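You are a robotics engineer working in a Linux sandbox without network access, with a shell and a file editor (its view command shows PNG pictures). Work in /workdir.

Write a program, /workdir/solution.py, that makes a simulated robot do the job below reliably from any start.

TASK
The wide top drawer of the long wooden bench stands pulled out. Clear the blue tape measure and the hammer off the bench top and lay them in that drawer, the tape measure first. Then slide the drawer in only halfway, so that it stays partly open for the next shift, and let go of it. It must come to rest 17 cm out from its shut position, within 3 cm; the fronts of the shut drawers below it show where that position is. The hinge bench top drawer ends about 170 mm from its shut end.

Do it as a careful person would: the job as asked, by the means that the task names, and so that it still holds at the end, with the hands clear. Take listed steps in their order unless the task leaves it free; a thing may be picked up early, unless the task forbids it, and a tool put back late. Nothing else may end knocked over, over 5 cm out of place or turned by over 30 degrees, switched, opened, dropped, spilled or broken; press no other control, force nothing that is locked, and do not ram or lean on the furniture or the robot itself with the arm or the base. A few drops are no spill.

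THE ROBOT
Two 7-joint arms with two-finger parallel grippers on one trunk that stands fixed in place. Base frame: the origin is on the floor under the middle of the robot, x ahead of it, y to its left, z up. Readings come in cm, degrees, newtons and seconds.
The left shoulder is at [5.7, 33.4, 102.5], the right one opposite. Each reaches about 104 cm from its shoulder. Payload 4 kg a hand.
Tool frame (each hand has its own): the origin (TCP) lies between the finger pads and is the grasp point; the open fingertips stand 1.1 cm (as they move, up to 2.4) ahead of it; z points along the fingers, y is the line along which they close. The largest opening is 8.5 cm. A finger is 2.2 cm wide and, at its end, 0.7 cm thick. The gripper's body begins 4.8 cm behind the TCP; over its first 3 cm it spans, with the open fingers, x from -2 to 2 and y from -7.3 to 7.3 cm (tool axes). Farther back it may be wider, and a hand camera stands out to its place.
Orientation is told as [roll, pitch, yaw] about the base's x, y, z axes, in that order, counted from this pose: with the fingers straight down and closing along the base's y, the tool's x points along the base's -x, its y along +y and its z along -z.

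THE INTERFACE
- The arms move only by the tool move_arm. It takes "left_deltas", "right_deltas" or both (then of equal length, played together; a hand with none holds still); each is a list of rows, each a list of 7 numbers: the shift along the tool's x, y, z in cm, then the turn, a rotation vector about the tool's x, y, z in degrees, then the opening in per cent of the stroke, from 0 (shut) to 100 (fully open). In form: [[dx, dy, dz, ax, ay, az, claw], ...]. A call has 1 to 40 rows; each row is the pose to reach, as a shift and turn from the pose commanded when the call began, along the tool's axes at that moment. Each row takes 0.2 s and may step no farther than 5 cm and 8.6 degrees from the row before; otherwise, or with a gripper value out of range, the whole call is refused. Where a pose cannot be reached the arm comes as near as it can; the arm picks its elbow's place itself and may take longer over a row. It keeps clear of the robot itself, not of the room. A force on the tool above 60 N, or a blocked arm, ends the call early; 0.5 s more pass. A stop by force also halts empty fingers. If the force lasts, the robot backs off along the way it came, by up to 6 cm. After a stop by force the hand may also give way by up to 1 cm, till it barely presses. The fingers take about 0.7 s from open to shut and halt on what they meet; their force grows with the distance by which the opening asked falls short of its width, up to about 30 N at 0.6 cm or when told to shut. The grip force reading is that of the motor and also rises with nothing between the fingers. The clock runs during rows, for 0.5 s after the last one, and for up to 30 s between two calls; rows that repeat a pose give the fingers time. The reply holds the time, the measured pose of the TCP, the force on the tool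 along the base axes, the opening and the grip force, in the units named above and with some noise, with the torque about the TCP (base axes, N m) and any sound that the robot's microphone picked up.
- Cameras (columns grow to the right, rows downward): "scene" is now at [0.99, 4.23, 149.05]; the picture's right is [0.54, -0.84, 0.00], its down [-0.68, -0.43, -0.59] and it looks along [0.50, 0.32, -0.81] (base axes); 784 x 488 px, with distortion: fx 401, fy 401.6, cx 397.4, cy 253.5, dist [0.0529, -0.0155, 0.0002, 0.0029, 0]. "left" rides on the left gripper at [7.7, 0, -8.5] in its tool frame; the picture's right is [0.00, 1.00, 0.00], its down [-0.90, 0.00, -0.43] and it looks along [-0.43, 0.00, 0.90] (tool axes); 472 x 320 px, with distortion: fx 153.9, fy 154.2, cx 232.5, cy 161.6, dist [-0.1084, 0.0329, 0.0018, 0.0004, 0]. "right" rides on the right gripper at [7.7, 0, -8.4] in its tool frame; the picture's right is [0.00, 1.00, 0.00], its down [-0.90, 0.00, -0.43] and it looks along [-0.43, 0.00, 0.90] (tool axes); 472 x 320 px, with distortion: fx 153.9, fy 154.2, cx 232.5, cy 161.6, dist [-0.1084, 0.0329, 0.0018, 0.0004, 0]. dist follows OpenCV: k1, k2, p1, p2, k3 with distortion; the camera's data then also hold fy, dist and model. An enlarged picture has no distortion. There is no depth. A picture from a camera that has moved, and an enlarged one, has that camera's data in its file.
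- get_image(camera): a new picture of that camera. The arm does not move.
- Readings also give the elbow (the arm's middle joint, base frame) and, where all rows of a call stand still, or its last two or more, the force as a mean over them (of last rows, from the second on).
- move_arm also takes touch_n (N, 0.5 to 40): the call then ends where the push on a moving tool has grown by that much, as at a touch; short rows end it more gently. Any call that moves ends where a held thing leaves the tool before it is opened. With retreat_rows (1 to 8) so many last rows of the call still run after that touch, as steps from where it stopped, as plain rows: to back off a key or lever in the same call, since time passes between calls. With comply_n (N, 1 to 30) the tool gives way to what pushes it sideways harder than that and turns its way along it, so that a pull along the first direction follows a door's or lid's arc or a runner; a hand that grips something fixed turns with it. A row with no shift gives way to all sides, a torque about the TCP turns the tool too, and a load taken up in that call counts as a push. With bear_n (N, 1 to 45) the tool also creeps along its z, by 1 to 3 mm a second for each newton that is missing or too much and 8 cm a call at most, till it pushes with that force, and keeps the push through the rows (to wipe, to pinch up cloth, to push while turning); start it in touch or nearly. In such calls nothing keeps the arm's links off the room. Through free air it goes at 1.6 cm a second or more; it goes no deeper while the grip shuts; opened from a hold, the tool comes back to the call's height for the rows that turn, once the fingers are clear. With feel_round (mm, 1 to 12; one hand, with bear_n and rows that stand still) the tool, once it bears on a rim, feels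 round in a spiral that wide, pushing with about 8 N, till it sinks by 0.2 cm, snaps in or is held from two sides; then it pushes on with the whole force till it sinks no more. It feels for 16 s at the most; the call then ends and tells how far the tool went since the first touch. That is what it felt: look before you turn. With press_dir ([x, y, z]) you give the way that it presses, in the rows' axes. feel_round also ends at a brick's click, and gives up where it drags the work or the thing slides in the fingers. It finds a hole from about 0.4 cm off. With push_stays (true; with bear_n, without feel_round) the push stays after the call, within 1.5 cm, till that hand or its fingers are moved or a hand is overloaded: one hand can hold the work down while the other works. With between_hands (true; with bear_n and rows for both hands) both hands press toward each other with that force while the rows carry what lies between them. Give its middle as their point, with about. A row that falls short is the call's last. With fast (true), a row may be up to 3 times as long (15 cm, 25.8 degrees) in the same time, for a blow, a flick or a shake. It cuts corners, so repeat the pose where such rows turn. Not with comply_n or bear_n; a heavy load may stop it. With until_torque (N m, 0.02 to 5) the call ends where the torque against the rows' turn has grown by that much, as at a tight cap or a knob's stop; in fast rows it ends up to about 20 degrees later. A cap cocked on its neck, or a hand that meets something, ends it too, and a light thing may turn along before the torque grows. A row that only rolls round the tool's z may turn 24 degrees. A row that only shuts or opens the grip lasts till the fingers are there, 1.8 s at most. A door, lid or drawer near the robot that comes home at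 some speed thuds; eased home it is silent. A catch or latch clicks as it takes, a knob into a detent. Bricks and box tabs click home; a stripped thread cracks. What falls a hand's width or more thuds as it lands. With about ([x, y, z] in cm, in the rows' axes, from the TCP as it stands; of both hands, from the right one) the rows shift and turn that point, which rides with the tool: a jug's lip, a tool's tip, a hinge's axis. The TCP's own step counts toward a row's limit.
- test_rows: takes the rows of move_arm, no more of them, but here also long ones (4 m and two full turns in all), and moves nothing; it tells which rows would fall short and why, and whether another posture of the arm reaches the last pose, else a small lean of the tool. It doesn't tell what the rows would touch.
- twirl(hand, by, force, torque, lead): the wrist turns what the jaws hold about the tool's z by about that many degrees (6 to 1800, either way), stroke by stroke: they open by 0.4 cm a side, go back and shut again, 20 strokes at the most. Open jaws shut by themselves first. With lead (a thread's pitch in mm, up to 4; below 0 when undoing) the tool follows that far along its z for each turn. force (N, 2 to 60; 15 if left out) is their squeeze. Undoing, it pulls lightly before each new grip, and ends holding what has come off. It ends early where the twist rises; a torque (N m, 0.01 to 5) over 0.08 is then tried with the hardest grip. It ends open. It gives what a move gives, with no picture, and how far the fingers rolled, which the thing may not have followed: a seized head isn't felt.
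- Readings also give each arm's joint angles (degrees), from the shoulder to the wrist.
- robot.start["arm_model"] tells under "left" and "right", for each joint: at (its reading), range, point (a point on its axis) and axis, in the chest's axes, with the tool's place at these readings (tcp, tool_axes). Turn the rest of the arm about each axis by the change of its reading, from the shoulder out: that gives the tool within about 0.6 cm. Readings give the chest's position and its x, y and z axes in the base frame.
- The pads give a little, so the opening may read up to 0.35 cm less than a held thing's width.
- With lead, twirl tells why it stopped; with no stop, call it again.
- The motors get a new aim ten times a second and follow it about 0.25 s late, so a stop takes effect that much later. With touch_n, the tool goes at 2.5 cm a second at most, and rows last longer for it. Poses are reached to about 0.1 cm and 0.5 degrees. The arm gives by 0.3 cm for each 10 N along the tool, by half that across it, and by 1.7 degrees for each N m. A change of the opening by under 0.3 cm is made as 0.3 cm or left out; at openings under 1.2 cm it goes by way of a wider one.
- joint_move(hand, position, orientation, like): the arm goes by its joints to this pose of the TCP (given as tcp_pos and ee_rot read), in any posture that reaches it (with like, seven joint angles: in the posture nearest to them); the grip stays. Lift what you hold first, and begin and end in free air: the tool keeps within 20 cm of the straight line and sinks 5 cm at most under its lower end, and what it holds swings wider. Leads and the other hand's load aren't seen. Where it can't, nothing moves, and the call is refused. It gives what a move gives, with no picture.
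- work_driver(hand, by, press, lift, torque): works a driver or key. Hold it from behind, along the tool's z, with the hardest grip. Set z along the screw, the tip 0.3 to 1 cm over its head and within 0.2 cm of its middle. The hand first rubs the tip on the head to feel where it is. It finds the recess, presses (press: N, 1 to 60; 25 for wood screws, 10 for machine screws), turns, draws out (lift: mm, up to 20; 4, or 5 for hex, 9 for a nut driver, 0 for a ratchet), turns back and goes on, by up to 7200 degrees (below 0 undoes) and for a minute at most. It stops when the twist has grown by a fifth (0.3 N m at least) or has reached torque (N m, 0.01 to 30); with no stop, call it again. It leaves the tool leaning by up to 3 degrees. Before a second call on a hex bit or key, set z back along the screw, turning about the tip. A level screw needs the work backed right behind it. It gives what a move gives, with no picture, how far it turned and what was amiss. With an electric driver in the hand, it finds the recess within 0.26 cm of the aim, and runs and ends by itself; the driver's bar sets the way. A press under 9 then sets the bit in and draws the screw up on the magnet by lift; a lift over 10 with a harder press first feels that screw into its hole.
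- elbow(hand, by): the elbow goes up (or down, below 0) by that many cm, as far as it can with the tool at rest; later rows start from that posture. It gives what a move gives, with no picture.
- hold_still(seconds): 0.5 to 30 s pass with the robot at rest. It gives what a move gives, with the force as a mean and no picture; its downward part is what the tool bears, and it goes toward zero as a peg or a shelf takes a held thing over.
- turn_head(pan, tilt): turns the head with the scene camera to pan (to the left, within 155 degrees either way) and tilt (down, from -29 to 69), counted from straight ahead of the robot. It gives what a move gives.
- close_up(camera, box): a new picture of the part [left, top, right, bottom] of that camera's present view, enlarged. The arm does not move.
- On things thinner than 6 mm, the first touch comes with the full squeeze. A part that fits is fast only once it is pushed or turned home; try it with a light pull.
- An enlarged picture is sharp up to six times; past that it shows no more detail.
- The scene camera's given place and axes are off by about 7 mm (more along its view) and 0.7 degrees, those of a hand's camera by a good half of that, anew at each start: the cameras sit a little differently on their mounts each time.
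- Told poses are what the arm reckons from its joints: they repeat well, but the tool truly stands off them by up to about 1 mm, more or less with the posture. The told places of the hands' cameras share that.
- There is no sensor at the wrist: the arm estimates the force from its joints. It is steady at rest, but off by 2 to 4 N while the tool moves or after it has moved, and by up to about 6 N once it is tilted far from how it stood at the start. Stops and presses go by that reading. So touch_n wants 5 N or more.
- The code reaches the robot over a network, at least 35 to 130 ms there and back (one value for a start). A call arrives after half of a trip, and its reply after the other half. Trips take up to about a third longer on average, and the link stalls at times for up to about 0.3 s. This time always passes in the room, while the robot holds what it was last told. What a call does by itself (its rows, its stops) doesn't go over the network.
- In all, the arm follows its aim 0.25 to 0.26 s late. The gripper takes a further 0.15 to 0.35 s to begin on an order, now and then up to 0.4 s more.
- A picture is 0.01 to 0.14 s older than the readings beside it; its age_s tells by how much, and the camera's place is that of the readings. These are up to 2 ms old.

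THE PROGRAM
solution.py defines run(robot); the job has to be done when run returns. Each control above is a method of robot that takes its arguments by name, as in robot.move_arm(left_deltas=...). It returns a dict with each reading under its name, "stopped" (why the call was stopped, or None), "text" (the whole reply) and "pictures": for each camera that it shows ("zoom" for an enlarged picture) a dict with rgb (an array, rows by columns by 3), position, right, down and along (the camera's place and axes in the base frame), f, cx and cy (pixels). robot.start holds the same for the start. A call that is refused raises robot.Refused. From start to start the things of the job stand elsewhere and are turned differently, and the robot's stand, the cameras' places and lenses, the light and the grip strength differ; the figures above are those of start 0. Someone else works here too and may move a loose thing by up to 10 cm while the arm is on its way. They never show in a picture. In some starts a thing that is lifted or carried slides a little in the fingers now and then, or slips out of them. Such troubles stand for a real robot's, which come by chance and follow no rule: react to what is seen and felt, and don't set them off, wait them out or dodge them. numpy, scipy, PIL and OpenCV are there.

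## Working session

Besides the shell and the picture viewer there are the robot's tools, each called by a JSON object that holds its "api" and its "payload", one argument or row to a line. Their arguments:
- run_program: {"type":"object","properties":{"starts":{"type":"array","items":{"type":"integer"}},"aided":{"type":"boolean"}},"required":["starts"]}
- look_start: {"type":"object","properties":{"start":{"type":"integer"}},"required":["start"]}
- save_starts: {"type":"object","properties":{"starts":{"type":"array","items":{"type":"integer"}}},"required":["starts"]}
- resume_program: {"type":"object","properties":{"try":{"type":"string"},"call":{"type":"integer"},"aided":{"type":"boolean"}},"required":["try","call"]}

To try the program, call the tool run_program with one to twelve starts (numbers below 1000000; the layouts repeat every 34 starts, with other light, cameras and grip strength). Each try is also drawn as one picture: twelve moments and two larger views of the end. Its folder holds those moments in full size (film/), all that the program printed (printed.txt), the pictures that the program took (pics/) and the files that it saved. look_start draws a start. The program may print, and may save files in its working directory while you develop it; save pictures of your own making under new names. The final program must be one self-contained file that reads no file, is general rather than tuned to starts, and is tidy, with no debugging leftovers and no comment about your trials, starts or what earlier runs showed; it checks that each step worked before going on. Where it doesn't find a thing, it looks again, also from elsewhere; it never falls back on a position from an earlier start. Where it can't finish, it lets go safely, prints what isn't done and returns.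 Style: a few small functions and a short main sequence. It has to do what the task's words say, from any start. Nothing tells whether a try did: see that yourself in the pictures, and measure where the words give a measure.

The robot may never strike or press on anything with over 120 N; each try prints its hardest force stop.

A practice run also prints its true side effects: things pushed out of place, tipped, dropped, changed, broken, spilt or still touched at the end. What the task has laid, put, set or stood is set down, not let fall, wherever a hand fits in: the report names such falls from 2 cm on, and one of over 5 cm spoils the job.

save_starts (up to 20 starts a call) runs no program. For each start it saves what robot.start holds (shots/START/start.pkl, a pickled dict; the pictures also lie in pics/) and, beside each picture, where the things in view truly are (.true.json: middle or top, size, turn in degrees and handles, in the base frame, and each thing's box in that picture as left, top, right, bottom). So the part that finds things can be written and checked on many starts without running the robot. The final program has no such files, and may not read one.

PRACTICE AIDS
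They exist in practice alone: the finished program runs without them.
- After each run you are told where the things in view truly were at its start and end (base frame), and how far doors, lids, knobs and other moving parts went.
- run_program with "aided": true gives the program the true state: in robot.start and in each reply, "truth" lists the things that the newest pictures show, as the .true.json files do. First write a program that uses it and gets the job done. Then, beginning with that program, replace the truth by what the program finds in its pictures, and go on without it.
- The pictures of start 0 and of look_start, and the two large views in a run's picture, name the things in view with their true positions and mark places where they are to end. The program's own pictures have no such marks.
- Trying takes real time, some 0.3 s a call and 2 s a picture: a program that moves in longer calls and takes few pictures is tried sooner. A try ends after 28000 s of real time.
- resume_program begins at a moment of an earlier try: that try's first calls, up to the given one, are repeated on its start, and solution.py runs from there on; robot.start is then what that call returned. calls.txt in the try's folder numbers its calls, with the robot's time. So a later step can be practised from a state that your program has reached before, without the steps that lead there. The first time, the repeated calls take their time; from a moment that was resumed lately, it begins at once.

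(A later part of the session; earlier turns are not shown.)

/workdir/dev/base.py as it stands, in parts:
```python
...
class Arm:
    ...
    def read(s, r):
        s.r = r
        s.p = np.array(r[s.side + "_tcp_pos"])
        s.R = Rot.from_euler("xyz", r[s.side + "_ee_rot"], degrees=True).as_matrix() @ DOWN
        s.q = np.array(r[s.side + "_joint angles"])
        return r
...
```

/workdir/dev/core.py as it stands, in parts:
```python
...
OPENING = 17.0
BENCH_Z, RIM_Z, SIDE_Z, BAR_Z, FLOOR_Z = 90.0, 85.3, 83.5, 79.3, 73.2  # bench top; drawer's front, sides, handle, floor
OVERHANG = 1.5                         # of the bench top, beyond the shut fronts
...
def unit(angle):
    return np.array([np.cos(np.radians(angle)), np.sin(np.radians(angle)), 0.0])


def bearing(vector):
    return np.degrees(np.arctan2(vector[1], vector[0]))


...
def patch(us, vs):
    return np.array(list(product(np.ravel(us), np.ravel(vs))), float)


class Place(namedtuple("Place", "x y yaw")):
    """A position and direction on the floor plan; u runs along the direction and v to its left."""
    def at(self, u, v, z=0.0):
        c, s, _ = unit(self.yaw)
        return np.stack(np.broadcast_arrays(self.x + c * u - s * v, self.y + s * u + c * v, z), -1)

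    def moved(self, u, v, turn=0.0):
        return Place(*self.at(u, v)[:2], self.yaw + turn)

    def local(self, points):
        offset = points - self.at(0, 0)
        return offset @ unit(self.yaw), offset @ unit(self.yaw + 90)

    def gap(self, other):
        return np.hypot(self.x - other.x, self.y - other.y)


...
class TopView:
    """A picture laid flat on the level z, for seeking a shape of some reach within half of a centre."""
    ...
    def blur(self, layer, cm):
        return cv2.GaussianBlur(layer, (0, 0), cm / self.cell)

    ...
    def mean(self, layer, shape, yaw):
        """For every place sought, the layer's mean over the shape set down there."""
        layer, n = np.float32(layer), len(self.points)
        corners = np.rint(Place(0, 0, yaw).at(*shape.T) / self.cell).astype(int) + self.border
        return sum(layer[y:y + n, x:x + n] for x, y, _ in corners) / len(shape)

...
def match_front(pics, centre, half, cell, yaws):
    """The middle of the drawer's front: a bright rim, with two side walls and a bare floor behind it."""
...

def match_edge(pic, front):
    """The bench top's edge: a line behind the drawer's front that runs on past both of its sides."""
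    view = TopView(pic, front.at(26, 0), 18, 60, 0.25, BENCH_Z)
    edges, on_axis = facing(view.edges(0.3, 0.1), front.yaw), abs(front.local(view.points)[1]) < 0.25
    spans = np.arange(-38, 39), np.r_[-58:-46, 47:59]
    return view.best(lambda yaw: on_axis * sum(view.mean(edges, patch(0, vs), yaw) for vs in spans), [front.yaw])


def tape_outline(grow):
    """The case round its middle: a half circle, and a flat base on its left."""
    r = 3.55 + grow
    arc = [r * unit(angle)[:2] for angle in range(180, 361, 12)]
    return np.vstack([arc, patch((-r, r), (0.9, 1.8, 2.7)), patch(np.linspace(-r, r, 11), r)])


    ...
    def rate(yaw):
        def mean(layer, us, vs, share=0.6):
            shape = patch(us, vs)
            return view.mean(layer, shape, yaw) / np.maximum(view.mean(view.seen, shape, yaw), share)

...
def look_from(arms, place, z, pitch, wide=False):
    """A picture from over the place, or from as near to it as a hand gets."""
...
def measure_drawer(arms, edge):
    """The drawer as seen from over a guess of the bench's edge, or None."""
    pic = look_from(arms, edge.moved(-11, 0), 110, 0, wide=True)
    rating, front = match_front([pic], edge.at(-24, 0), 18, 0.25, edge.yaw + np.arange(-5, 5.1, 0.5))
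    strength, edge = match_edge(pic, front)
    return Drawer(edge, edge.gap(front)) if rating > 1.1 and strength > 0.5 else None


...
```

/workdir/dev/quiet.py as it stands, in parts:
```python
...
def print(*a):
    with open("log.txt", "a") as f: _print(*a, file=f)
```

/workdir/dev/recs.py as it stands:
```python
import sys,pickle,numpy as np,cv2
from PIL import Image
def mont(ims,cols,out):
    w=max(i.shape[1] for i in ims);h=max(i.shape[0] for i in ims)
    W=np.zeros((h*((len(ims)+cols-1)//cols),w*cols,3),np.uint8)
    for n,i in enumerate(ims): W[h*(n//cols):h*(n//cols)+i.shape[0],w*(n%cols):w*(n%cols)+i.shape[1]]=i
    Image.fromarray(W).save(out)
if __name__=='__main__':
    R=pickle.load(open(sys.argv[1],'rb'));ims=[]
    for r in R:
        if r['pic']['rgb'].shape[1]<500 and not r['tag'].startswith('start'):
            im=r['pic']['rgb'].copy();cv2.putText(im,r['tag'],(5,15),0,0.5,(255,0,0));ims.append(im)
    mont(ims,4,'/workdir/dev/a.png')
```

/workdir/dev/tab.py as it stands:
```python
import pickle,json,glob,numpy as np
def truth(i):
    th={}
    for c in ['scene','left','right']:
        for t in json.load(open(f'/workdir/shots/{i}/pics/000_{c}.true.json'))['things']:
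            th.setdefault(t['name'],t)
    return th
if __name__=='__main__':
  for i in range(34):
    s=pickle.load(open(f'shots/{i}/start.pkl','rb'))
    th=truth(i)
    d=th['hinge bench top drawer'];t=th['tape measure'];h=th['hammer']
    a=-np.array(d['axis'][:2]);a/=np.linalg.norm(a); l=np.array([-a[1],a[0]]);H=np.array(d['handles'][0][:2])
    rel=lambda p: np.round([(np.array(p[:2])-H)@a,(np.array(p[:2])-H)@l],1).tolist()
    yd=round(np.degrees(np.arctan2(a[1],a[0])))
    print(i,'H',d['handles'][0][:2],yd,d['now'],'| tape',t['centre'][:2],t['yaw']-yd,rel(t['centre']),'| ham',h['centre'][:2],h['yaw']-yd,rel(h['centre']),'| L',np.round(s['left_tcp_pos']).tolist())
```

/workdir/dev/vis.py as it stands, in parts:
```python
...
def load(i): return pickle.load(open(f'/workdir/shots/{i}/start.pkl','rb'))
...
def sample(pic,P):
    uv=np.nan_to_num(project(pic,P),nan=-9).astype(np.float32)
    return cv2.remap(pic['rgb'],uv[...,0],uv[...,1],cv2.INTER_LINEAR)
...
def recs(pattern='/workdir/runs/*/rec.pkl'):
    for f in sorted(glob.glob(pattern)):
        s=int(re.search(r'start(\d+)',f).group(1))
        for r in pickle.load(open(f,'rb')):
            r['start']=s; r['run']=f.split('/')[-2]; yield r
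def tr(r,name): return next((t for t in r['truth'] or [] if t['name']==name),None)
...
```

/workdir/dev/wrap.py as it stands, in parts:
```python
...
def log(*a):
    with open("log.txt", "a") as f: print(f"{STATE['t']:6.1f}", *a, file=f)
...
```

{"api": "run_program", "payload": {
  "starts": [0,9,15],
  "aided": true
}}

```text
start 0: the program ran to its end; ended at 21 s after 6 calls; force stops 0; side effects: none; picture: runs/009_start0/film.png
truly, at the start (base frame, cm): tape measure middle [69.8, 51.6, 91.7], turned -120.0 degrees; hinge bench top drawer inside top [62.5, 67.0, 73.2], turned -90.0 degrees; hammer middle [74.6, 36.7, 91.5], turned 0.0 degrees; hinge bench top drawer middle [56.3, 67.0, 75.7], slid to 33.0 (shut 0.0, open 42.9); steel cup hinge middle [74.9, 15.0, 90.8], turned 153.0 degrees; steel cup hinge middle [75.1, -10.9, 90.8], turned 46.0 degrees
truly, at the end (base frame, cm): tape measure middle [69.8, 51.6, 91.7], turned -120.0 degrees; hinge bench top drawer inside top [62.5, 67.0, 73.2], turned -90.0 degrees; hammer middle [74.6, 36.7, 91.5], turned 0.0 degrees; hinge bench top drawer middle [56.3, 67.0, 75.7], slid to 33.0 (shut 0.0, open 42.9)
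truly, parts that move: hinge bench top drawer slides from 0 (shut) to 429 (open) mm: 330 at the start, 330 to 330 on the way, 330 at the end
Stopped: the tape measure lies out of reach. Not done: lay the tape measure in the drawer; lay the hammer in the drawer; slide the drawer in halfway.

start 9: the program ran to its end; ended at 25 s after 7 calls; force stops 0; side effects: none; picture: runs/009_start9/film.png
truly, at the start (base frame, cm): tape measure middle [71.7, -12.9, 91.7], turned -165.0 degrees; hinge bench top drawer inside top [77.4, 3.2, 73.2], turned -135.0 degrees; hammer middle [58.6, -32.5, 91.5], turned -44.0 degrees; hinge bench top drawer middle [73.0, 7.6, 75.7], slid to 33.0 (shut 0.0, open 42.9); steel cup hinge middle [49.4, -42.3, 90.8], turned 108.0 degrees; steel butt hinge middle [42.4, -56.6, 90.4], turned 2.0 degrees
truly, at the end (base frame, cm): tape measure middle [71.7, -12.9, 91.7], turned -165.0 degrees; hinge bench top drawer inside top [77.4, 3.2, 73.2], turned -135.0 degrees; hammer middle [58.6, -32.5, 91.5], turned -44.0 degrees; hinge bench top drawer middle [73.0, 7.6, 75.7], slid to 33.0 (shut 0.0, open 42.9); steel cup hinge middle [31.3, -60.8, 90.8], turned 1.0 degrees; steel butt hinge middle [42.4, -56.6, 90.4], turned 2.0 degrees; steel cup hinge middle [49.4, -42.3, 90.8], turned 108.0 degrees; steel cup hinge middle [48.0, -72.0, 90.8], turned 141.0 degrees
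truly, parts that move: hinge bench top drawer slides from 0 (shut) to 429 (open) mm: 330 at the start, 330 to 330 on the way, 330 at the end
Stopped: the tape measure lies out of reach. Not done: lay the tape measure in the drawer; lay the hammer in the drawer; slide the drawer in halfway.

start 15: the program ran to its end; ended at 21 s after 6 calls; force stops 0; side effects: none; picture: runs/009_start15/film.png
truly, at the start (base frame, cm): tape measure middle [69.8, 51.6, 91.7], turned -120.0 degrees; hinge bench top drawer inside top [62.5, 67.0, 73.2], turned -90.0 degrees; hammer middle [81.4, 38.2, 91.6], turned -90.0 degrees; hinge bench top drawer middle [56.3, 67.0, 75.7], slid to 33.0 (shut 0.0, open 42.9); steel cup hinge middle [74.9, 15.0, 90.8], turned 153.0 degrees; steel cup hinge middle [75.1, -10.9, 90.8], turned 46.0 degrees; steel butt hinge middle [80.0, 0.0, 90.4], turned 47.0 degrees
truly, at the end (base frame, cm): tape measure middle [69.8, 51.6, 91.7], turned -120.0 degrees; hinge bench top drawer inside top [62.5, 67.0, 73.2], turned -90.0 degrees; hammer middle [81.4, 38.2, 91.6], turned -90.0 degrees; hinge bench top drawer middle [56.3, 67.0, 75.7], slid to 33.0 (shut 0.0, open 42.9)
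truly, parts that move: hinge bench top drawer slides from 0 (shut) to 429 (open) mm: 330 at the start, 330 to 330 on the way, 330 at the end
Stopped: the tape measure lies out of reach. Not done: lay the tape measure in the drawer; lay the hammer in the drawer; slide the drawer in halfway.
```

```bash
cd /workdir; cat runs/009_start0/log.txt runs/009_start9/log.txt | cut -c1-220; cd dev; OMP_NUM_THREADS=1 python t_plan.py 2>&1 | tail -5
```

```text
   8.5    l n0 [28.0, 48.0, 115.0] a[30,-0,0] F[0.6, 0.4, -0.1] T[-0.06, -0.15, -0.07] w 8.51 q[-32, -6, 2, 93, 0, 93, 4] 
  15.7    r n0 [28.0, -48.0, 115.0] a[-30,0,0] F[0.2, -0.5, -0.6] T[0.2, -0.01, -0.07] w 8.51 q[-33, -7, 2, 94, 0, 93, 4] 
  15.7 FRONT 3 3.23 err [-0.5, -0.4] 0.0 now 33.0
  18.6    l n8 [51.8, 66.5, 110.0] a[-1,-0,0] F[0.1, -0.5, 0.5] T[0.12, -0.25, -0.05] w 8.51 q[-35, 38, 2, 42, -1, 100, 38] 
  18.6 FRONT 1 1.97 err [0.0, -0.1] -1.0 now 33.0
  18.6 EDGE 0.69 opening 12.7
  20.9    l n6 [39.2, 46.9, 114.9] a[-1,31,0] F[0.4, 1.2, -0.5] T[-0.07, -0.09, -0.26] w 8.51 q[-40, -12, 0, 106, -22, 63, 46] 
  20.9 MATCH seek tape measure coarse 90.0 0.81 [70.4, 51.1, 240.0] err [0.11, 0.81] 0 z 91.7
  20.9 MATCH seek tape measure fine 90.0 0.83 [70.4, 51.2, 238.5] err [0.01, 0.75] -2 z 91.7
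  20.9 END 1.394828387
   7.8    l n0 [28.0, 48.0, 115.0] a[30,0,0] F[-0.6, 0.2, 0.4] T[-0.08, -0.24, 0.06] w 8.51 q[-31, -7, 3, 94, 1, 93, 4] 
  15.6    r n0 [28.0, -48.0, 115.0] a[-30,-0,0] F[0.6, 0.5, 2.0] T[0.06, 0.19, 0.1] w 8.51 q[-32, -6, 2, 94, 0, 93, 4] 
  15.6 FRONT 3 3.71 err [-0.1, -0.7] 1.0 now 33.0
  19.3    l n12 [61.6, 17.8, 111.1] a[-44,0,-0] F[0.0, 1.9, -0.2] T[-0.39, 0.01, 0.14] w 8.51 q[8, 42, -23, 36, 15, 104, 22] 
  19.3 FRONT 1 2.45 err [-0.3, -0.1] -0.5 now 33.0
  19.3 EDGE 1.04 opening 5.2
  21.5    l n6 [41.2, 10.8, 115.0] a[-45,30,0] F[0.7, 0.6, -4.4] T[-0.36, -0.38, 0.13] w 8.51 q[-10, -7, -30, 100, -18, 59, 31] 
  21.5 MATCH seek tape measure coarse 90.0 0.85 [71.7, -12.8, 192.0] err [-0.01, -0.12] -3 z 91.7
  21.5 MATCH seek tape measure fine 90.0 0.89 [71.7, -12.7, 193.5] err [-0.04, -0.24] -2 z 91.7
  24.8    l n12 [28.3, 48.1, 115.0] a[30,-0,0] F[-1.2, 0.2, -2.6] T[-0.06, -0.33, 0.04] w 8.51 q[-38, -6, -3, 93, 0, 93, 5] 
  24.8 END 1.434819426
29 tape (0, 0, 0) [-17.0, -28.0] -120 | ham at 73,30,-165: (180, 5, 0) [-17.0, -12.0] -105 0.2s | 15/0 10/0 5/0 0/0 0/0 | 20/0 15/0 20/0 5/0 10/0 |
30 tape (0, 0, 0) [-17.0, -28.0] -120 | ham at 73,30,-165: (180, 5, 0) [-17.0, -12.0] -105 0.2s | 15/0 10/0 5/0 0/0 0/0 | 20/0 15/0 20/0 5/0 10/0 |
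31 tape (0, 0, 0) [-17.0, -28.0] -120 | ham at 73,30,-165: (180, 5, 0) [-17.0, -12.0] -105 0.2s | 15/0 10/0 5/0 0/0 0/0 | 20/0 15/0 20/0 5/0 10/0 |
32 tape (0, 0, 0) [-17.0, -28.0] -120 | ham at 73,30,-165: (180, 5, 0) [-17.0, -12.0] -105 0.2s | 15/0 10/0 5/0 0/0 0/0 | 20/0 15/0 20/0 5/0 10/0 |
33 tape (0, 0, 0) [-17.0, -28.0] -120 | ham at 73,30,-165: (180, 5, 0) [-17.0, -12.0] -105 0.2s | 15/0 10/0 5/0 0/0 0/0 | 20/0 15/0 20/0 5/0 10/0 |
```

```bash
cd /workdir/dev; cat >> vis.py <<'E'
def recs2(pattern='/workdir/runs/*/rec2.pkl'):
    for f in sorted(glob.glob(pattern)):
        s=int(re.search(r'start(\d+)',f).group(1))
        for k,r in enumerate(pickle.load(open(f,'rb'))):
            r['start']=s; r['run']=f.split('/')[-2]; r['k']=k; yield r
E
cat > v5.py <<'E'
from vis import *
from core import *
from recs import mont
ims=[]
for r in recs2():
    if r['tag']!='measure_drawer': continue
    d=tr(r,'hinge bench top drawer');a=-np.array(d['axis']);H=np.array(d['handles'][0][:2]+[0])
    P=Place(*(H+3.5*a)[:2],bearing(a))
    us=np.arange(45,-5,-0.2);vs=np.arange(70,-70,-0.2)
    im=sample(r['pic'],P.at(us[:,None],vs[None],90)).copy()
    im[int((45-31.5)/0.2),::10]=(255,0,0)
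    ims+= [r['pic']['rgb'],im]
mont(ims,2,'a.png')
E
python v5.py
```

```text
(no output)
```

View /workdir/dev/a.png

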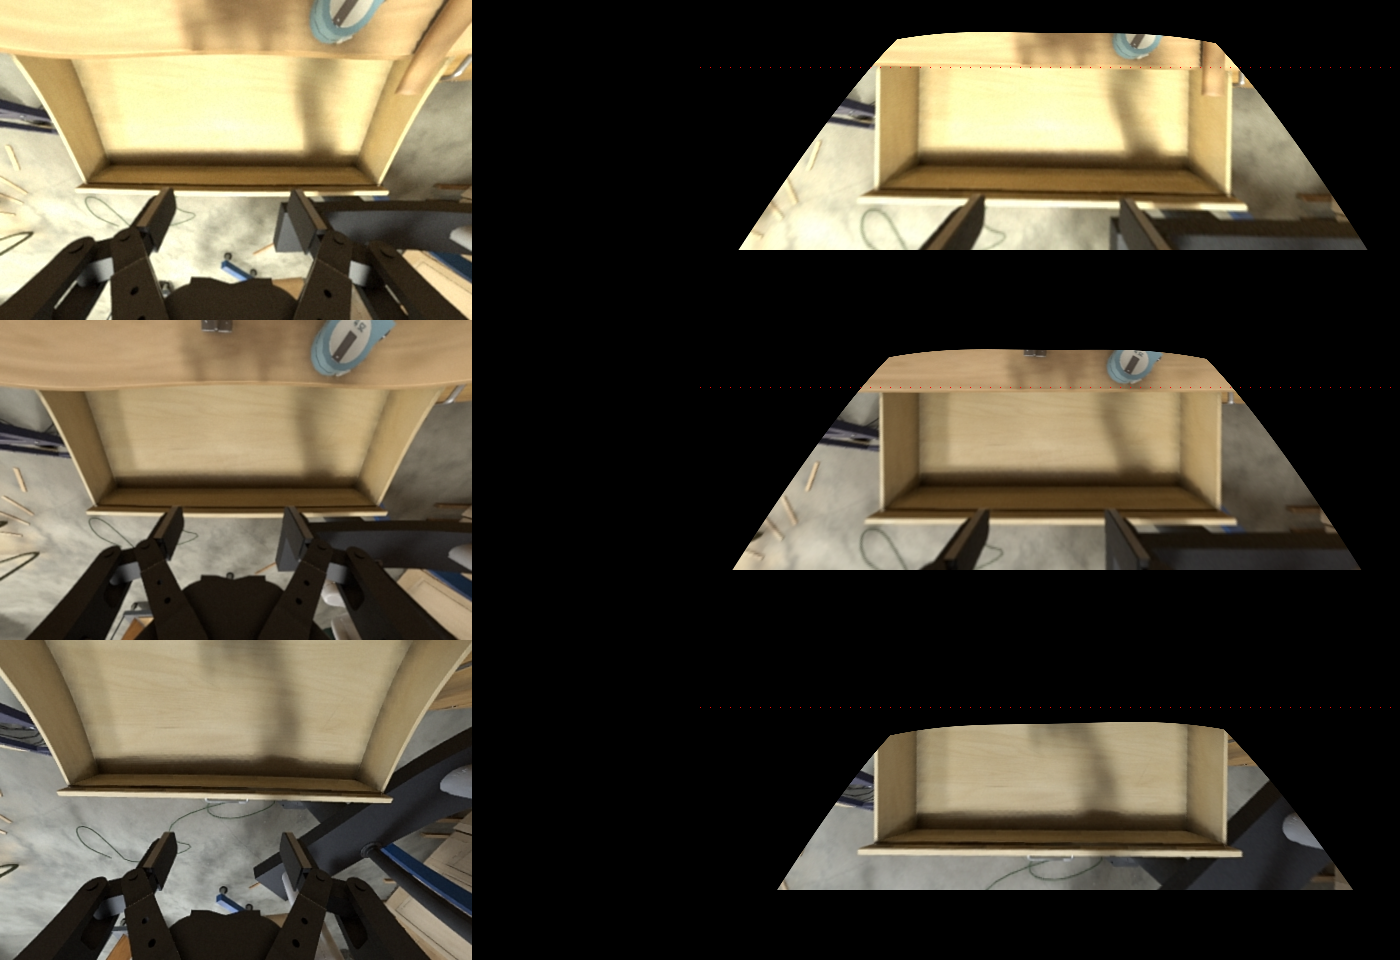

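```bash
cd /workdir/dev; python - <<'E'
s=open('core.py').read()
a=s.index("def match_edge");b=s.index("def tape_outline")
s=s[:a]+'''def match_edge(pic, front):
    """The bench top's edge: the line behind the front where the drawer's yellow wood gives way to a redder one."""
    view = TopView(pic, front.at(26, 0), 18, 36, 0.25, LIP_Z)
    gy, gx = np.gradient(view.blur(np.log((view.rgb[..., 0] + 10) / (view.rgb[..., 1] + 10)), 0.3), view.cell)
    step = view.seen * np.tanh((gx * unit(front.yaw)[0] + gy * unit(front.yaw)[1]) / 0.08)
    u, v = front.local(view.points)
    line = patch(0, np.arange(-35, 36))
    return view.best(lambda yaw: view.mean(step, line, yaw) * (abs(v) < 0.25) * (u > 7), [front.yaw])


'''+s[b:]
s=s.replace('''BENCH_Z, RIM_Z, SIDE_Z, BAR_Z, FLOOR_Z = 90.0, 85.3, 83.5, 79.3, 73.2  # bench top; drawer's front, sides, handle, floor''','''BENCH_Z, LIP_Z = 90.0, 86.5                            # the bench top's upper and lower face
RIM_Z, SIDE_Z, BAR_Z, FLOOR_Z = 85.3, 83.5, 79.3, 73.2  # the drawer's front, sides, handle and floor''')
s=s.replace("look_from(arms, edge.moved(-11, 0), 110, 0, wide=True)","look_from(arms, edge.moved(-15, 0), 110, 15, wide=True)")
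open('core.py','w').write(s)
E
cat > t_edge.py <<'E'
from vis import *
import core
from core import *
import itertools
for r in itertools.chain(recs(),recs2()):
    if r['tag'] not in('drawer','end','measure_drawer'): continue
    d=tr(r,'hinge bench top drawer');a=-np.array(d['axis']);H=np.array(d['handles'][0][:2]+[0])
    P=Place(*(H+3.5*a)[:2],bearing(a))
    pic=r['pic'];pic['on_hand']=True
    s,p=match_front([pic],P.at(d['now']-25.5,0),18,0.25,P.yaw+np.arange(-5,5.1,0.5))
    keep={}
    ob=TopView.best
    def best(self,rate,yaws): keep['s']=rate(yaws[0]);keep['p']=self.points; return ob(self,rate,yaws)
    TopView.best=best
    q,e=match_edge(pic,p);TopView.best=ob
    far=abs(e.local(keep['p'])[0])>2
    print(r['run'],r['tag'],f"{s:.2f} {np.round(P.local(p.at(0,0)),1)} edge {q:.2f} 2nd {keep['s'][far].max():.2f} opening {e.gap(p)+1.5:.1f} true {d['now']}")
E
python t_edge.py
```

```text
005_start0 drawer 1.72 [ 0.  -0.2] edge 0.63 2nd 0.27 opening 33.7 true 33.0
005_start0 end 1.86 [0.1 0.5] edge 0.50 2nd 0.22 opening 17.0 true 17.06
006_start1 drawer 1.76 [ 0.3 -0.8] edge 0.68 2nd 0.06 opening 32.5 true 33.05
006_start1 end 1.83 [ 0.2 -0.8] edge 0.67 2nd 0.08 opening 17.0 true 17.23
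006_start13 drawer 1.72 [ 0.2 -0.5] edge 0.65 2nd 0.22 opening 32.8 true 33.0
006_start13 end 1.79 [ 0.1 -0.5] edge 0.46 2nd 0.06 opening 16.8 true 17.14
006_start2 drawer 1.86 [-0.8 -0. ] edge 0.59 2nd 0.26 opening 33.2 true 33.0
006_start2 end 1.75 [-0.6 -0.3] edge 0.37 2nd 0.07 opening 16.8 true 17.14
006_start24 drawer 1.92 [-0.5 -0.3] edge 0.59 2nd 0.25 opening 33.5 true 33.01
006_start24 end 1.83 [-0.4 -0.2] edge 0.42 2nd 0.08 opening 16.8 true 17.06
006_start26 drawer 1.81 [-0.  -0.2] edge 0.59 2nd 0.07 opening 32.7 true 32.97
006_start26 end 1.76 [ 0.4 -0.2] edge 0.60 2nd 0.08 opening 16.8 true 17.16
006_start28 drawer 1.77 [0.5 0.8] edge 0.63 2nd 0.23 opening 33.0 true 33.0
006_start28 end 1.87 [0.7 0.8] edge 0.49 2nd 0.09 opening 16.8 true 17.16
006_start3 drawer 1.58 [-1.  1.] edge 0.66 2nd 0.24 opening 34.0 true 33.0
006_start3 end 1.69 [-0.6  1. ] edge 0.47 2nd 0.06 opening 17.3 true 17.19
006_start33 drawer 1.69 [-0.5  0.5] edge 0.59 2nd 0.20 opening 33.0 true 32.99
006_start33 end 1.65 [-0.9  0.8] edge 0.45 2nd 0.08 opening 17.0 true 17.12
009_start0 measure_drawer 1.96 [ 0.  -0.2] edge 0.65 2nd 0.40 opening 33.5 true 33.0
009_start15 measure_drawer 1.67 [ 0.5 -1.5] edge 0.51 2nd 0.49 opening 32.0 true 33.0
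009_start9 measure_drawer 2.45 [-0.3 -0. ] edge 0.07 2nd 0.04 opening 17.8 true 33.0
```

```bash
cd /workdir/dev; sed -i 's/\* (u > 7), \[front.yaw\])/* (u > 10), [front.yaw])/; s/rating > 1.1 and strength > 0.5/rating > 1.1 and strength > 0.25/' core.py; rm -rf ../runs/009*; cat core.py wrap.py > ../solution.py
```

```text
(no output)
```

{"api": "run_program", "payload": {
  "starts": [0,9,15],
  "aided": true
}}

```text
start 0: the program ran to its end; ended at 119 s after 50 calls; force stops 0; side effects: none; picture: runs/010_start0/film.png
truly, at the start (base frame, cm): tape measure middle [69.8, 51.6, 91.7], turned -120.0 degrees; hinge bench top drawer inside top [62.5, 67.0, 73.2], turned -90.0 degrees; hammer middle [74.6, 36.7, 91.5], turned 0.0 degrees; hinge bench top drawer middle [56.3, 67.0, 75.7], slid to 33.0 (shut 0.0, open 42.9); steel cup hinge middle [74.9, 15.0, 90.8], turned 153.0 degrees; steel cup hinge middle [75.1, -10.9, 90.8], turned 46.0 degrees
truly, at the end (base frame, cm): tape measure middle [63.4, 34.1, 74.9], turned -119.0 degrees; hammer middle [65.1, 58.3, 74.8], turned -61.0 degrees; hinge bench top drawer middle [72.4, 67.0, 75.7], slid to 16.9 (shut 0.0, open 42.9); steel butt hinge middle [75.0, 70.0, 90.4], turned 177.0 degrees; steel cup hinge middle [82.0, 75.1, 90.8], turned 91.0 degrees
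truly, parts that move: hinge bench top drawer slides from 0 (shut) to 429 (open) mm: 330 at the start, 169 to 330.1 on the way, 169 at the end; hinge bench third drawer slides from 0 (shut) to 429 (open) mm: 0 at the start, 0 to 0 on the way, 0 at the end

start 9: the program ran to its end; ended at 137 s after 59 calls; force stops 0; side effects: none; picture: runs/010_start9/film.png
truly, at the start (base frame, cm): tape measure middle [71.7, -12.9, 91.7], turned -165.0 degrees; hinge bench top drawer inside top [77.4, 3.2, 73.2], turned -135.0 degrees; hammer middle [58.6, -32.5, 91.5], turned -44.0 degrees; hinge bench top drawer middle [73.0, 7.6, 75.7], slid to 33.0 (shut 0.0, open 42.9); steel cup hinge middle [49.4, -42.3, 90.8], turned 108.0 degrees; steel butt hinge middle [42.4, -56.6, 90.4], turned 2.0 degrees
truly, at the end (base frame, cm): tape measure middle [46.1, -11.1, 74.9], turned -165.0 degrees; hinge bench top drawer inside top [77.4, 3.2, 73.2], turned -135.0 degrees; hammer middle [64.2, 7.1, 74.8], turned -135.0 degrees; hinge bench top drawer middle [73.0, 7.6, 75.7], slid to 33.0 (shut 0.0, open 42.9); steel cup hinge middle [31.3, -60.8, 90.8], turned 1.0 degrees; steel butt hinge middle [42.4, -56.6, 90.4], turned 2.0 degrees; steel butt hinge middle [88.4, -3.5, 90.4], turned 132.0 degrees; steel cup hinge middle [49.4, -42.3, 90.8], turned 108.0 degrees; steel cup hinge middle [97.0, -4.8, 90.8], turned 46.0 degrees; steel cup hinge middle [48.0, -72.0, 90.8], turned 141.0 degrees
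truly, parts that move: hinge bench top drawer slides from 0 (shut) to 429 (open) mm: 330 at the start, 330 to 330 on the way, 330 at the end; hinge bench third drawer slides from 0 (shut) to 429 (open) mm: 0 at the start, 0 to 0 on the way, 0 at the end
Stopped: the drawer's handle is out of reach. Not done: slide the drawer in halfway.

start 15: the program ran to its end; ended at 121 s after 51 calls; force stops 0; side effects: none; picture: runs/010_start15/film.png
truly, at the start (base frame, cm): tape measure middle [69.8, 51.6, 91.7], turned -120.0 degrees; hinge bench top drawer inside top [62.5, 67.0, 73.2], turned -90.0 degrees; hammer middle [81.4, 38.2, 91.6], turned -90.0 degrees; hinge bench top drawer middle [56.3, 67.0, 75.7], slid to 33.0 (shut 0.0, open 42.9); steel cup hinge middle [74.9, 15.0, 90.8], turned 153.0 degrees; steel cup hinge middle [75.1, -10.9, 90.8], turned 46.0 degrees; steel butt hinge middle [80.0, 0.0, 90.4], turned 47.0 degrees
truly, at the end (base frame, cm): tape measure middle [62.8, 32.6, 74.9], turned -120.0 degrees; hinge bench top drawer inside top [77.8, 67.0, 73.2], turned -90.0 degrees; hammer middle [65.8, 66.0, 74.8], turned -90.0 degrees; hinge bench top drawer middle [71.6, 67.0, 75.7], slid to 17.74 (shut 0.0, open 42.9); steel butt hinge middle [75.0, 70.0, 90.4], turned 177.0 degrees; steel cup hinge middle [82.0, 75.1, 90.8], turned 91.0 degrees
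truly, parts that move: hinge bench top drawer slides from 0 (shut) to 429 (open) mm: 330 at the start, 177.4 to 330 on the way, 177.4 at the end; hinge bench third drawer slides from 0 (shut) to 429 (open) mm: 0 at the start, 0 to 0 on the way, 0 at the end
```

```bash
cd /workdir; cat runs/010_start0/log.txt | cut -c1-230; grep -v "^ *[0-9.]*    [lr] " runs/010_start9/log.txt runs/010_start15/log.txt -h | cut -c1-200
```

```text
   8.5    l n0 [28.0, 48.0, 115.0] a[30,-0,0] F[0.6, 0.4, -0.1] T[-0.06, -0.15, -0.07] w 8.51 q[-32, -6, 2, 93, 0, 93, 4] 
  15.7    r n0 [28.0, -48.0, 115.0] a[-30,0,0] F[0.2, -0.5, -0.6] T[0.2, -0.01, -0.07] w 8.51 q[-33, -7, 2, 94, 0, 93, 4] 
  15.7 FRONT 3 3.23 err [-0.5, -0.4] 0.0 now 33.0
  18.4    l n7 [47.9, 66.5, 110.0] a[-0,15,-0] F[-0.9, -0.4, -0.1] T[-0.08, -0.52, -0.11] w 8.51 q[-42, 23, 6, 70, -14, 78, 49] 
  18.4 FRONT 1 1.83 err [0.0, -0.4] -1.0 now 33.0
  18.4 EDGE 0.72 opening 33.8
  21.6    l n7 [60.2, 45.9, 115.0] a[-1,30,-0] F[-0.2, 0.6, -0.1] T[-0.07, -0.11, -0.32] w 8.51 q[-20, 13, -1, 80, -11, 59, 23] 
  21.6 MATCH seek tape measure coarse 90.0 0.81 [70.1, 51.5, 240.0] err [-0.06, 0.31] 0 z 91.7
  21.6 MATCH seek tape measure fine 90.0 0.84 [70.1, 51.5, 238.5] err [-0.06, 0.31] -2 z 91.7
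  21.6 PLAN left (180, 5, 0) [-18.0, -32.0] -120
  24.7    l n10 [69.6, 50.9, 102.0] a[59,5,-0] F[0.0, -0.5, 0.9] T[0.06, -0.14, -0.16] w 8.51 q[-11, 51, 13, 32, -7, 94, -41] 
  26.3    l n1 [69.6, 50.7, 101.9] a[59,5,-0] F[0.6, 0.5, -1.1] T[0.06, -0.26, -0.05] w 8.51 q[-10, 51, 13, 32, -7, 94, -41] 
  26.3 MATCH pick10 tape measure coarse 90.0 0.78 [69.7, 51.5, 240.0] err [0.11, 0.0] 0 z 91.7
  26.3 MATCH pick10 tape measure fine 90.0 0.84 [69.9, 51.6, 238.5] err [-0.05, 0.05] -2 z 91.7
  27.5    l n2 [69.7, 51.3, 96.4] a[59,5,0] F[-0.4, 0.0, 0.8] T[0.07, -0.3, 0.14] w 8.51 q[-10, 51, 13, 42, -7, 84, -40] 
  27.5 MATCH pick4.5 tape measure coarse 90.0 0.79 [69.9, 51.6, 240.0] err [-0.05, 0.05] 0 z 91.7
  27.5 MATCH pick4.5 tape measure fine 90.0 0.85 [69.7, 51.5, 240.0] err [0.11, 0.0] 0 z 91.7
  28.5    l n1 [69.6, 51.3, 96.0] a[59,5,0] F[-0.1, -0.3, 0.5] T[0.14, -0.27, 0.19] w 8.51 q[-10, 51, 13, 42, -7, 83, -40] 
  30.7    l n8 [69.8, 51.6, 91.9] a[58,5,0] F[-0.3, 0.2, 0.7] T[0.22, -0.21, 0.11] w 8.51 q[-10, 53, 13, 47, -7, 78, -39] 
  32.7    l n4 [69.9, 51.6, 91.9] a[58,5,0] F[-0.9, -0.1, 0.6] T[0.04, -0.45, -0.02] w 7.15 q[-10, 53, 13, 46, -7, 78, -39] 
  32.7 PICK tape measure True
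  41.0    l n38 [47.3, 34.2, 77.7] a[59,5,0] F[-0.4, 0.9, -2.4] T[-0.14, -0.2, -0.07] w 7.15 q[8, 37, 10, 115, -3, 26, -57] 
  43.2    l n9 [47.4, 34.2, 75.1] a[59,5,0] F[-0.1, 0.3, -3.1] T[-0.08, -0.11, 0.01] w 7.15 q[8, 40, 9, 116, -4, 22, -56] ["stopped in row 8 (left hand): the force on the tool changed by as much as was asked; the commanded pose no
  45.0    l n4 [47.3, 34.2, 75.1] a[59,5,0] F[0.1, 0.5, -0.7] T[-0.03, -0.19, 0.02] w 8.51 q[8, 40, 9, 116, -4, 22, -56] 
  47.2    l n7 [46.9, 33.5, 100.0] a[59,5,0] F[0.2, -0.3, -2.4] T[0.02, -0.18, -0.09] w 8.51 q[14, 15, 14, 99, 1, 64, -59] 
  49.6    l n9 [47.3, 51.3, 105.0] a[-1,15,0] F[-0.4, -0.8, 0.1] T[0.01, -0.35, 0.04] w 8.47 q[-30, 11, -1, 96, -8, 61, 33] 
  49.6 MATCH seek tape measure coarse 90.0 0.26 [35.2, 28.5, 236.0] err [10.86, -7.83] -5 z 74.9
  49.6 MATCH seek tape measure coarse 73.2 0.73 [47.1, 33.7, 240.0] err [0.5, 0.03] -1 z 74.9
  49.6 MATCH seek tape measure fine 73.2 0.77 [47.2, 33.9, 238.5] err [0.34, 0.08] -2 z 74.9
  49.6 STOWED tape measure
  51.7    l n5 [60.2, 46.0, 115.0] a[-1,30,-0] F[-1.7, 0.9, -0.2] T[-0.12, -0.46, -0.13] w 8.47 q[-22, 13, -4, 80, -10, 59, 22] 
  51.7 MATCH seek hammer coarse 90.0 0.25 [84.4, 35.4, 356.0] err [0.35, -1.6] -4 z 91.5
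  51.7 MATCH seek hammer fine 90.0 0.30 [84.3, 36.2, 359.0] err [0.23, -0.76] -1 z 91.5
  51.7 PLAN left (0, 20, 0) [-12.0, -16.0] -60
  54.9    l n7 [80.3, 36.3, 102.4] a[-1,20,0] F[-1.3, 0.1, -0.8] T[-0.03, -0.47, -0.2] w 8.51 q[-3, 50, -1, 35, -1, 74, 4] 
  55.7    l n1 [80.3, 36.3, 102.3] a[-1,20,0] F[-0.5, -0.1, -0.4] T[0.08, -0.33, -0.05] w 8.47 q[-4, 50, -1, 36, -1, 74, 4] 
  55.7 MATCH pick10 hammer coarse 90.0 0.20 [84.0, 36.6, 0.0] err [-0.12, -0.41] 0 z 91.5
  55.7 MATCH pick10 hammer fine 90.0 0.23 [83.9, 36.5, -1.5] err [-0.24, -0.53] -2 z 91.5
  57.1    l n2 [81.8, 36.6, 97.1] a[-1,20,0] F[-0.2, -0.2, 0.8] T[0.01, -0.09, 0.11] w 8.51 q[-4, 54, -1, 39, -1, 68, 5] 
  57.1 MATCH pick4.5 hammer coarse 90.0 0.19 [83.9, 36.5, 0.0] err [-0.24, -0.53] 0 z 91.5
  57.1 MATCH pick4.5 hammer fine 90.0 0.25 [83.7, 36.2, -3.0] err [-0.36, -0.77] -3 z 91.5
  59.9    l n4 [81.8, 36.6, 97.1] a[-1,20,0] F[0.0, 0.0, 0.4] T[0.09, -0.07, -0.01] w 5.52 q[-4, 54, -1, 39, -1, 68, 5] 
  60.7    l n1 [81.9, 36.5, 96.6] a[-2,20,0] F[-0.5, 0.0, 0.6] T[0.13, -0.32, -0.04] w 5.48 q[-4, 54, -1, 39, -1, 67, 5] 
  62.9    l n8 [83.3, 36.5, 92.9] a[-2,20,0] F[-0.1, 0.8, -0.1] T[-0.13, -0.26, 0.0] w 5.48 q[-4, 58, -1, 38, -1, 64, 5] 
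  65.0    l n4 [83.3, 36.6, 93.0] a[-2,20,-0] F[-0.4, 1.3, 0.3] T[-0.12, -0.17, 0.13] w 2.44 q[-4, 58, -1, 38, -1, 64, 5] 
  65.0 PICK hammer True
  73.2    l n38 [53.2, 50.6, 78.7] a[-61,20,0] F[0.4, -0.5, -2.9] T[0.33, -0.15, 0.02] w 2.4 q[-46, 48, -22, 95, -6, 40, 96] 
  75.2    l n9 [53.2, 50.6, 76.3] a[-61,20,0] F[-0.5, -0.1, -1.2] T[0.28, -0.18, 0.14] w 2.4 q[-46, 50, -22, 95, -5, 38, 96] ["stopped in row 7 (left hand): the force on the tool changed by as much as was asked; the commanded pose
  77.2    l n4 [53.2, 50.6, 76.3] a[-61,20,0] F[-0.7, -0.3, 1.2] T[0.19, -0.36, 0.06] w 5.57 q[-46, 50, -22, 95, -5, 38, 96] 
  79.4    l n7 [51.9, 52.9, 100.1] a[-61,20,0] F[-0.4, 0.5, -0.2] T[-0.13, -0.19, 0.07] w 5.57 q[-50, 31, -25, 79, -7, 72, 92] 
  81.4    l n4 [51.9, 52.9, 100.0] a[-61,20,0] F[-0.3, 0.5, 0.0] T[-0.07, -0.14, 0.02] w 8.51 q[-50, 31, -25, 79, -7, 72, 92] 
  83.9    l n9 [47.3, 51.2, 105.0] a[-1,15,-0] F[0.5, 0.2, -1.4] T[0.23, -0.16, -0.17] w 8.51 q[-39, 11, -12, 96, -6, 60, 31] 
  83.9 MATCH seek hammer coarse 90.0 0.09 [52.3, 51.9, 292.0] err [-2.33, -0.46] -7 z 74.8
  83.9 MATCH seek hammer coarse 73.2 0.41 [54.4, 49.5, 296.0] err [0.83, 0.19] -3 z 74.8
  83.9 MATCH seek hammer fine 73.2 0.47 [54.4, 49.7, 297.5] err [0.62, 0.3] -2 z 74.8
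  83.9 STOWED hammer
  87.7    l n5 [50.5, 66.3, 110.0] a[-1,15,0] F[-1.3, -0.9, -0.6] T[0.11, -0.46, -0.15] w 8.51 q[-47, 26, -8, 65, -6, 78, 42] 
  87.7 FRONT 1 1.45 err [-0.0, -0.2] -1.0 now 32.99
  87.7 EDGE 0.59 opening 33.5
  92.5    l n19 [22.8, 66.7, 86.2] a[89,0,-45] F[-1.7, 1.2, 1.0] T[-0.11, -0.14, -0.17] w 8.51 q[-93, 34, 8, 126, -65, 56, 66] 
  94.8    l n4 [22.8, 66.7, 86.2] a[89,0,-45] F[-1.4, 1.4, 0.9] T[-0.07, -0.07, -0.26] w 3.85 q[-92, 34, 8, 126, -65, 56, 66] 
  99.0    l n3 [29.1, 66.8, 80.0] a[89,0,-45] F[-1.8, -0.2, 0.6] T[-0.09, -0.28, -0.1] w 3.85 q[-86, 44, 2, 127, -82, 47, 78] 
 101.2    l n4 [29.3, 66.7, 80.1] a[91,-1,-45] F[0.1, 1.5, 3.1] T[-0.66, -0.47, 0.05] w 0.99 q[-86, 44, 2, 127, -82, 48, 76] 
 108.5    l n33 [45.4, 66.7, 80.1] a[90,-0,-45] F[-5.0, 4.0, 7.3] T[-0.57, -0.43, 0.32] w 1.03 q[-68, 45, -7, 119, -100, 35, 69] 
 110.9    l n4 [45.4, 66.7, 80.0] a[90,-0,-45] F[-1.6, 1.7, 0.2] T[-0.25, -0.32, -0.34] w 3.85 q[-68, 45, -7, 120, -101, 35, 70] 
 112.9    l n7 [39.9, 66.2, 99.7] a[88,1,-44] F[-1.6, -0.2, -1.1] T[-0.1, -0.52, -0.22] w 3.85 q[-69, 17, 2, 115, -60, 50, 24] 
 115.3    l n4 [39.9, 66.2, 99.6] a[88,1,-44] F[-1.4, 0.4, 0.1] T[-0.06, -0.4, -0.19] w 8.51 q[-69, 17, 1, 115, -60, 50, 24] 
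 119.0    l n15 [50.6, 66.2, 110.1] a[-1,15,0] F[-0.8, 0.0, -1.1] T[0.02, -0.4, -0.19] w 8.51 q[-46, 26, -6, 65, -8, 78, 43] 
 119.0 FRONT 1 2.09 err [0.4, -0.7] -1.0 now 16.9
 119.0 EDGE 0.63 opening 17.0
 119.0 END 5.923425408
  15.6 FRONT 3 3.71 err [-0.1, -0.7] 1.0 now 33.0
  19.7 FRONT 1 1.86 err [0.0, -0.4] 0.0 now 33.0
  19.7 EDGE 0.61 opening 32.8
  28.0 MATCH seek tape measure coarse 90.0 0.87 [71.5, -12.8, 196.0] err [0.16, -0.15] 1 z 91.7
  28.0 MATCH seek tape measure fine 90.0 0.88 [71.5, -12.8, 193.0] err [0.16, -0.15] -2 z 91.7
  28.0 PLAN right (180, 10, 0) [-14.0, -32.0] -120
  32.4 MATCH pick10 tape measure coarse 90.0 0.87 [71.5, -12.8, 196.0] err [0.16, -0.15] 1 z 91.7
  32.4 MATCH pick10 tape measure fine 90.0 0.92 [71.6, -12.9, 193.0] err [0.07, -0.0] -2 z 91.7
  33.4 MATCH pick4.5 tape measure coarse 90.0 0.93 [71.6, -12.9, 196.0] err [0.07, -0.0] 1 z 91.7
  33.4 MATCH pick4.5 tape measure fine 90.0 0.93 [71.6, -12.9, 193.0] err [0.07, -0.0] -2 z 91.7
  38.9 PICK tape measure True
  48.0 MATCH seek tape measure coarse 90.0 0.84 [70.5, -13.1, 192.0] err [0.01, -0.16] -1 z 91.7
  48.0 MATCH seek tape measure fine 90.0 0.89 [70.3, -13.1, 193.5] err [0.12, -0.19] 0 z 91.7
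  48.0 PLAN right (180, 5, 0) [-14.0, -32.0] -120
  51.8 MATCH pick10 tape measure coarse 90.0 0.87 [70.3, -13.5, 192.0] err [0.2, 0.15] -1 z 91.7
  51.8 MATCH pick10 tape measure fine 90.0 0.92 [70.3, -13.3, 193.5] err [0.15, -0.08] 0 z 91.7
  53.0 MATCH pick4.5 tape measure coarse 90.0 0.92 [70.3, -13.3, 192.0] err [0.15, -0.08] -1 z 91.7
  53.0 MATCH pick4.5 tape measure fine 90.0 0.92 [70.3, -13.3, 193.5] err [0.15, -0.08] 0 z 91.7
  58.2 PICK tape measure True
  78.5 MATCH seek tape measure coarse 90.0 0.65 [33.0, -10.3, 148.0] err [12.41, -4.14] -47 z 74.9
  78.5 MATCH seek tape measure fine 90.0 0.68 [32.9, -10.3, 148.0] err [12.52, -4.17] -47 z 74.9
  78.5 MATCH seek tape measure coarse 73.2 0.87 [46.3, -10.7, 192.0] err [-0.35, -0.36] -3 z 74.9
  78.5 MATCH seek tape measure fine 73.2 0.89 [46.2, -10.8, 193.5] err [-0.2, -0.28] -2 z 74.9
  78.5 STOWED tape measure
  87.0 MATCH seek hammer coarse 90.0 0.37 [64.9, -38.7, 316.0] err [-0.69, -0.41] 0 z 91.5
  87.0 MATCH seek hammer fine 90.0 0.41 [65.0, -38.6, 316.0] err [-0.69, -0.24] 0 z 91.5
  87.0 PLAN right (180, 5, -5) [-14.0, -16.0] -90
  95.9 MATCH pick10 hammer coarse 90.0 0.28 [64.6, -39.6, 316.0] err [-0.21, -1.24] 0 z 91.5
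  95.9 MATCH pick10 hammer fine 90.0 0.26 [65.2, -39.9, 317.5] err [0.38, -0.99] 2 z 91.5
  97.1 MATCH pick4.5 hammer coarse 90.0 0.28 [64.9, -39.9, 316.0] err [0.13, -1.24] 0 z 91.5
  97.1 MATCH pick4.5 hammer fine 90.0 0.31 [65.1, -40.0, 317.5] err [0.39, -1.16] 2 z 91.5
 104.4 PICK hammer True
 132.7 MATCH seek hammer coarse 90.0 0.10 [70.1, 22.2, 48.0] err [-24.41, -6.8] -177 z 74.8
 132.7 MATCH seek hammer coarse 73.2 0.43 [58.2, 0.2, 224.0] err [-0.4, 0.37] -1 z 74.8
 132.7 MATCH seek hammer fine 73.2 0.41 [58.1, 0.1, 224.0] err [-0.23, 0.37] -1 z 74.8
 132.7 STOWED hammer
 137.1 FRONT 1 1.62 err [0.1, -0.2] 0.0 now 33.0
 137.1 EDGE 0.61 opening 32.8
 137.1 END 6.348265782
  15.8 FRONT 3 3.37 err [0.4, 0.5] 0.0 now 33.0
  18.6 FRONT 1 1.58 err [0.7, -2.0] 0.0 now 33.0
  18.6 EDGE 0.63 opening 32.0
  21.6 MATCH seek tape measure coarse 90.0 0.86 [69.7, 51.4, 240.0] err [0.22, 0.01] 0 z 91.7
  21.6 MATCH seek tape measure fine 90.0 0.87 [69.7, 51.3, 240.0] err [0.33, 0.07] 0 z 91.7
  21.6 PLAN left (180, 5, 0) [-17.0, -32.0] -120
  26.0 MATCH pick10 tape measure coarse 90.0 0.77 [69.7, 51.6, 240.0] err [0.02, -0.1] 0 z 91.7
  26.0 MATCH pick10 tape measure fine 90.0 0.76 [69.8, 51.9, 240.0] err [-0.24, -0.12] 0 z 91.7
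  27.8 MATCH pick4.5 tape measure coarse 90.0 0.65 [69.8, 52.2, 240.0] err [-0.55, -0.29] 0 z 91.7
  27.8 MATCH pick4.5 tape measure fine 90.0 0.63 [69.9, 52.2, 241.5] err [-0.61, -0.19] 2 z 91.7
  32.8 PICK tape measure True
  49.6 MATCH seek tape measure coarse 90.0 0.28 [41.7, 27.0, 60.0] err [7.75, -2.22] -180 z 74.9
  49.6 MATCH seek tape measure coarse 73.2 0.79 [47.3, 33.3, 240.0] err [-0.51, -0.52] 0 z 74.9
  49.6 MATCH seek tape measure fine 73.2 0.81 [47.4, 33.3, 238.5] err [-0.57, -0.42] -2 z 74.9
  49.6 STOWED tape measure
  51.7 MATCH seek hammer coarse 90.0 0.35 [80.9, 29.0, 272.0] err [-0.3, -0.8] 2 z 91.6
  51.7 MATCH seek hammer fine 90.0 0.39 [80.8, 29.0, 269.0] err [-0.3, -0.92] -1 z 91.6
  51.7 PLAN left (0, 0, 15) [-14.0, -8.0] -90
  56.8 MATCH pick10 hammer coarse 90.0 0.31 [81.1, 28.6, 268.0] err [0.05, -0.57] -2 z 91.6
  56.8 MATCH pick10 hammer fine 90.0 0.40 [81.1, 28.9, 268.0] err [-0.19, -0.57] -2 z 91.6
  58.0 MATCH pick4.5 hammer coarse 90.0 0.27 [81.5, 29.2, 264.0] err [-0.54, -0.22] -6 z 91.6
  58.0 MATCH pick4.5 hammer fine 90.0 0.36 [81.2, 28.5, 268.5] err [0.18, -0.46] -2 z 91.6
  65.0 PICK hammer True
  85.7 MATCH seek hammer coarse 90.0 0.13 [45.6, 40.6, 280.0] err [15.85, -5.25] 10 z 74.8
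  85.7 MATCH seek hammer fine 90.0 0.16 [45.6, 41.0, 278.5] err [15.49, -5.25] 8 z 74.8
  85.7 MATCH seek hammer coarse 73.2 0.38 [51.2, 56.4, 268.0] err [0.1, 0.35] -2 z 74.8
  85.7 MATCH seek hammer fine 73.2 0.44 [51.2, 56.3, 268.0] err [0.22, 0.35] -2 z 74.8
  85.7 STOWED hammer
  89.8 FRONT 1 1.45 err [0.6, -2.0] 0.0 now 32.97
  89.8 EDGE 0.61 opening 32.0
 120.6 FRONT 1 1.90 err [0.1, -2.2] 0.0 now 17.74
 120.6 EDGE 0.54 opening 17.3
 120.6 END 5.799895638
```

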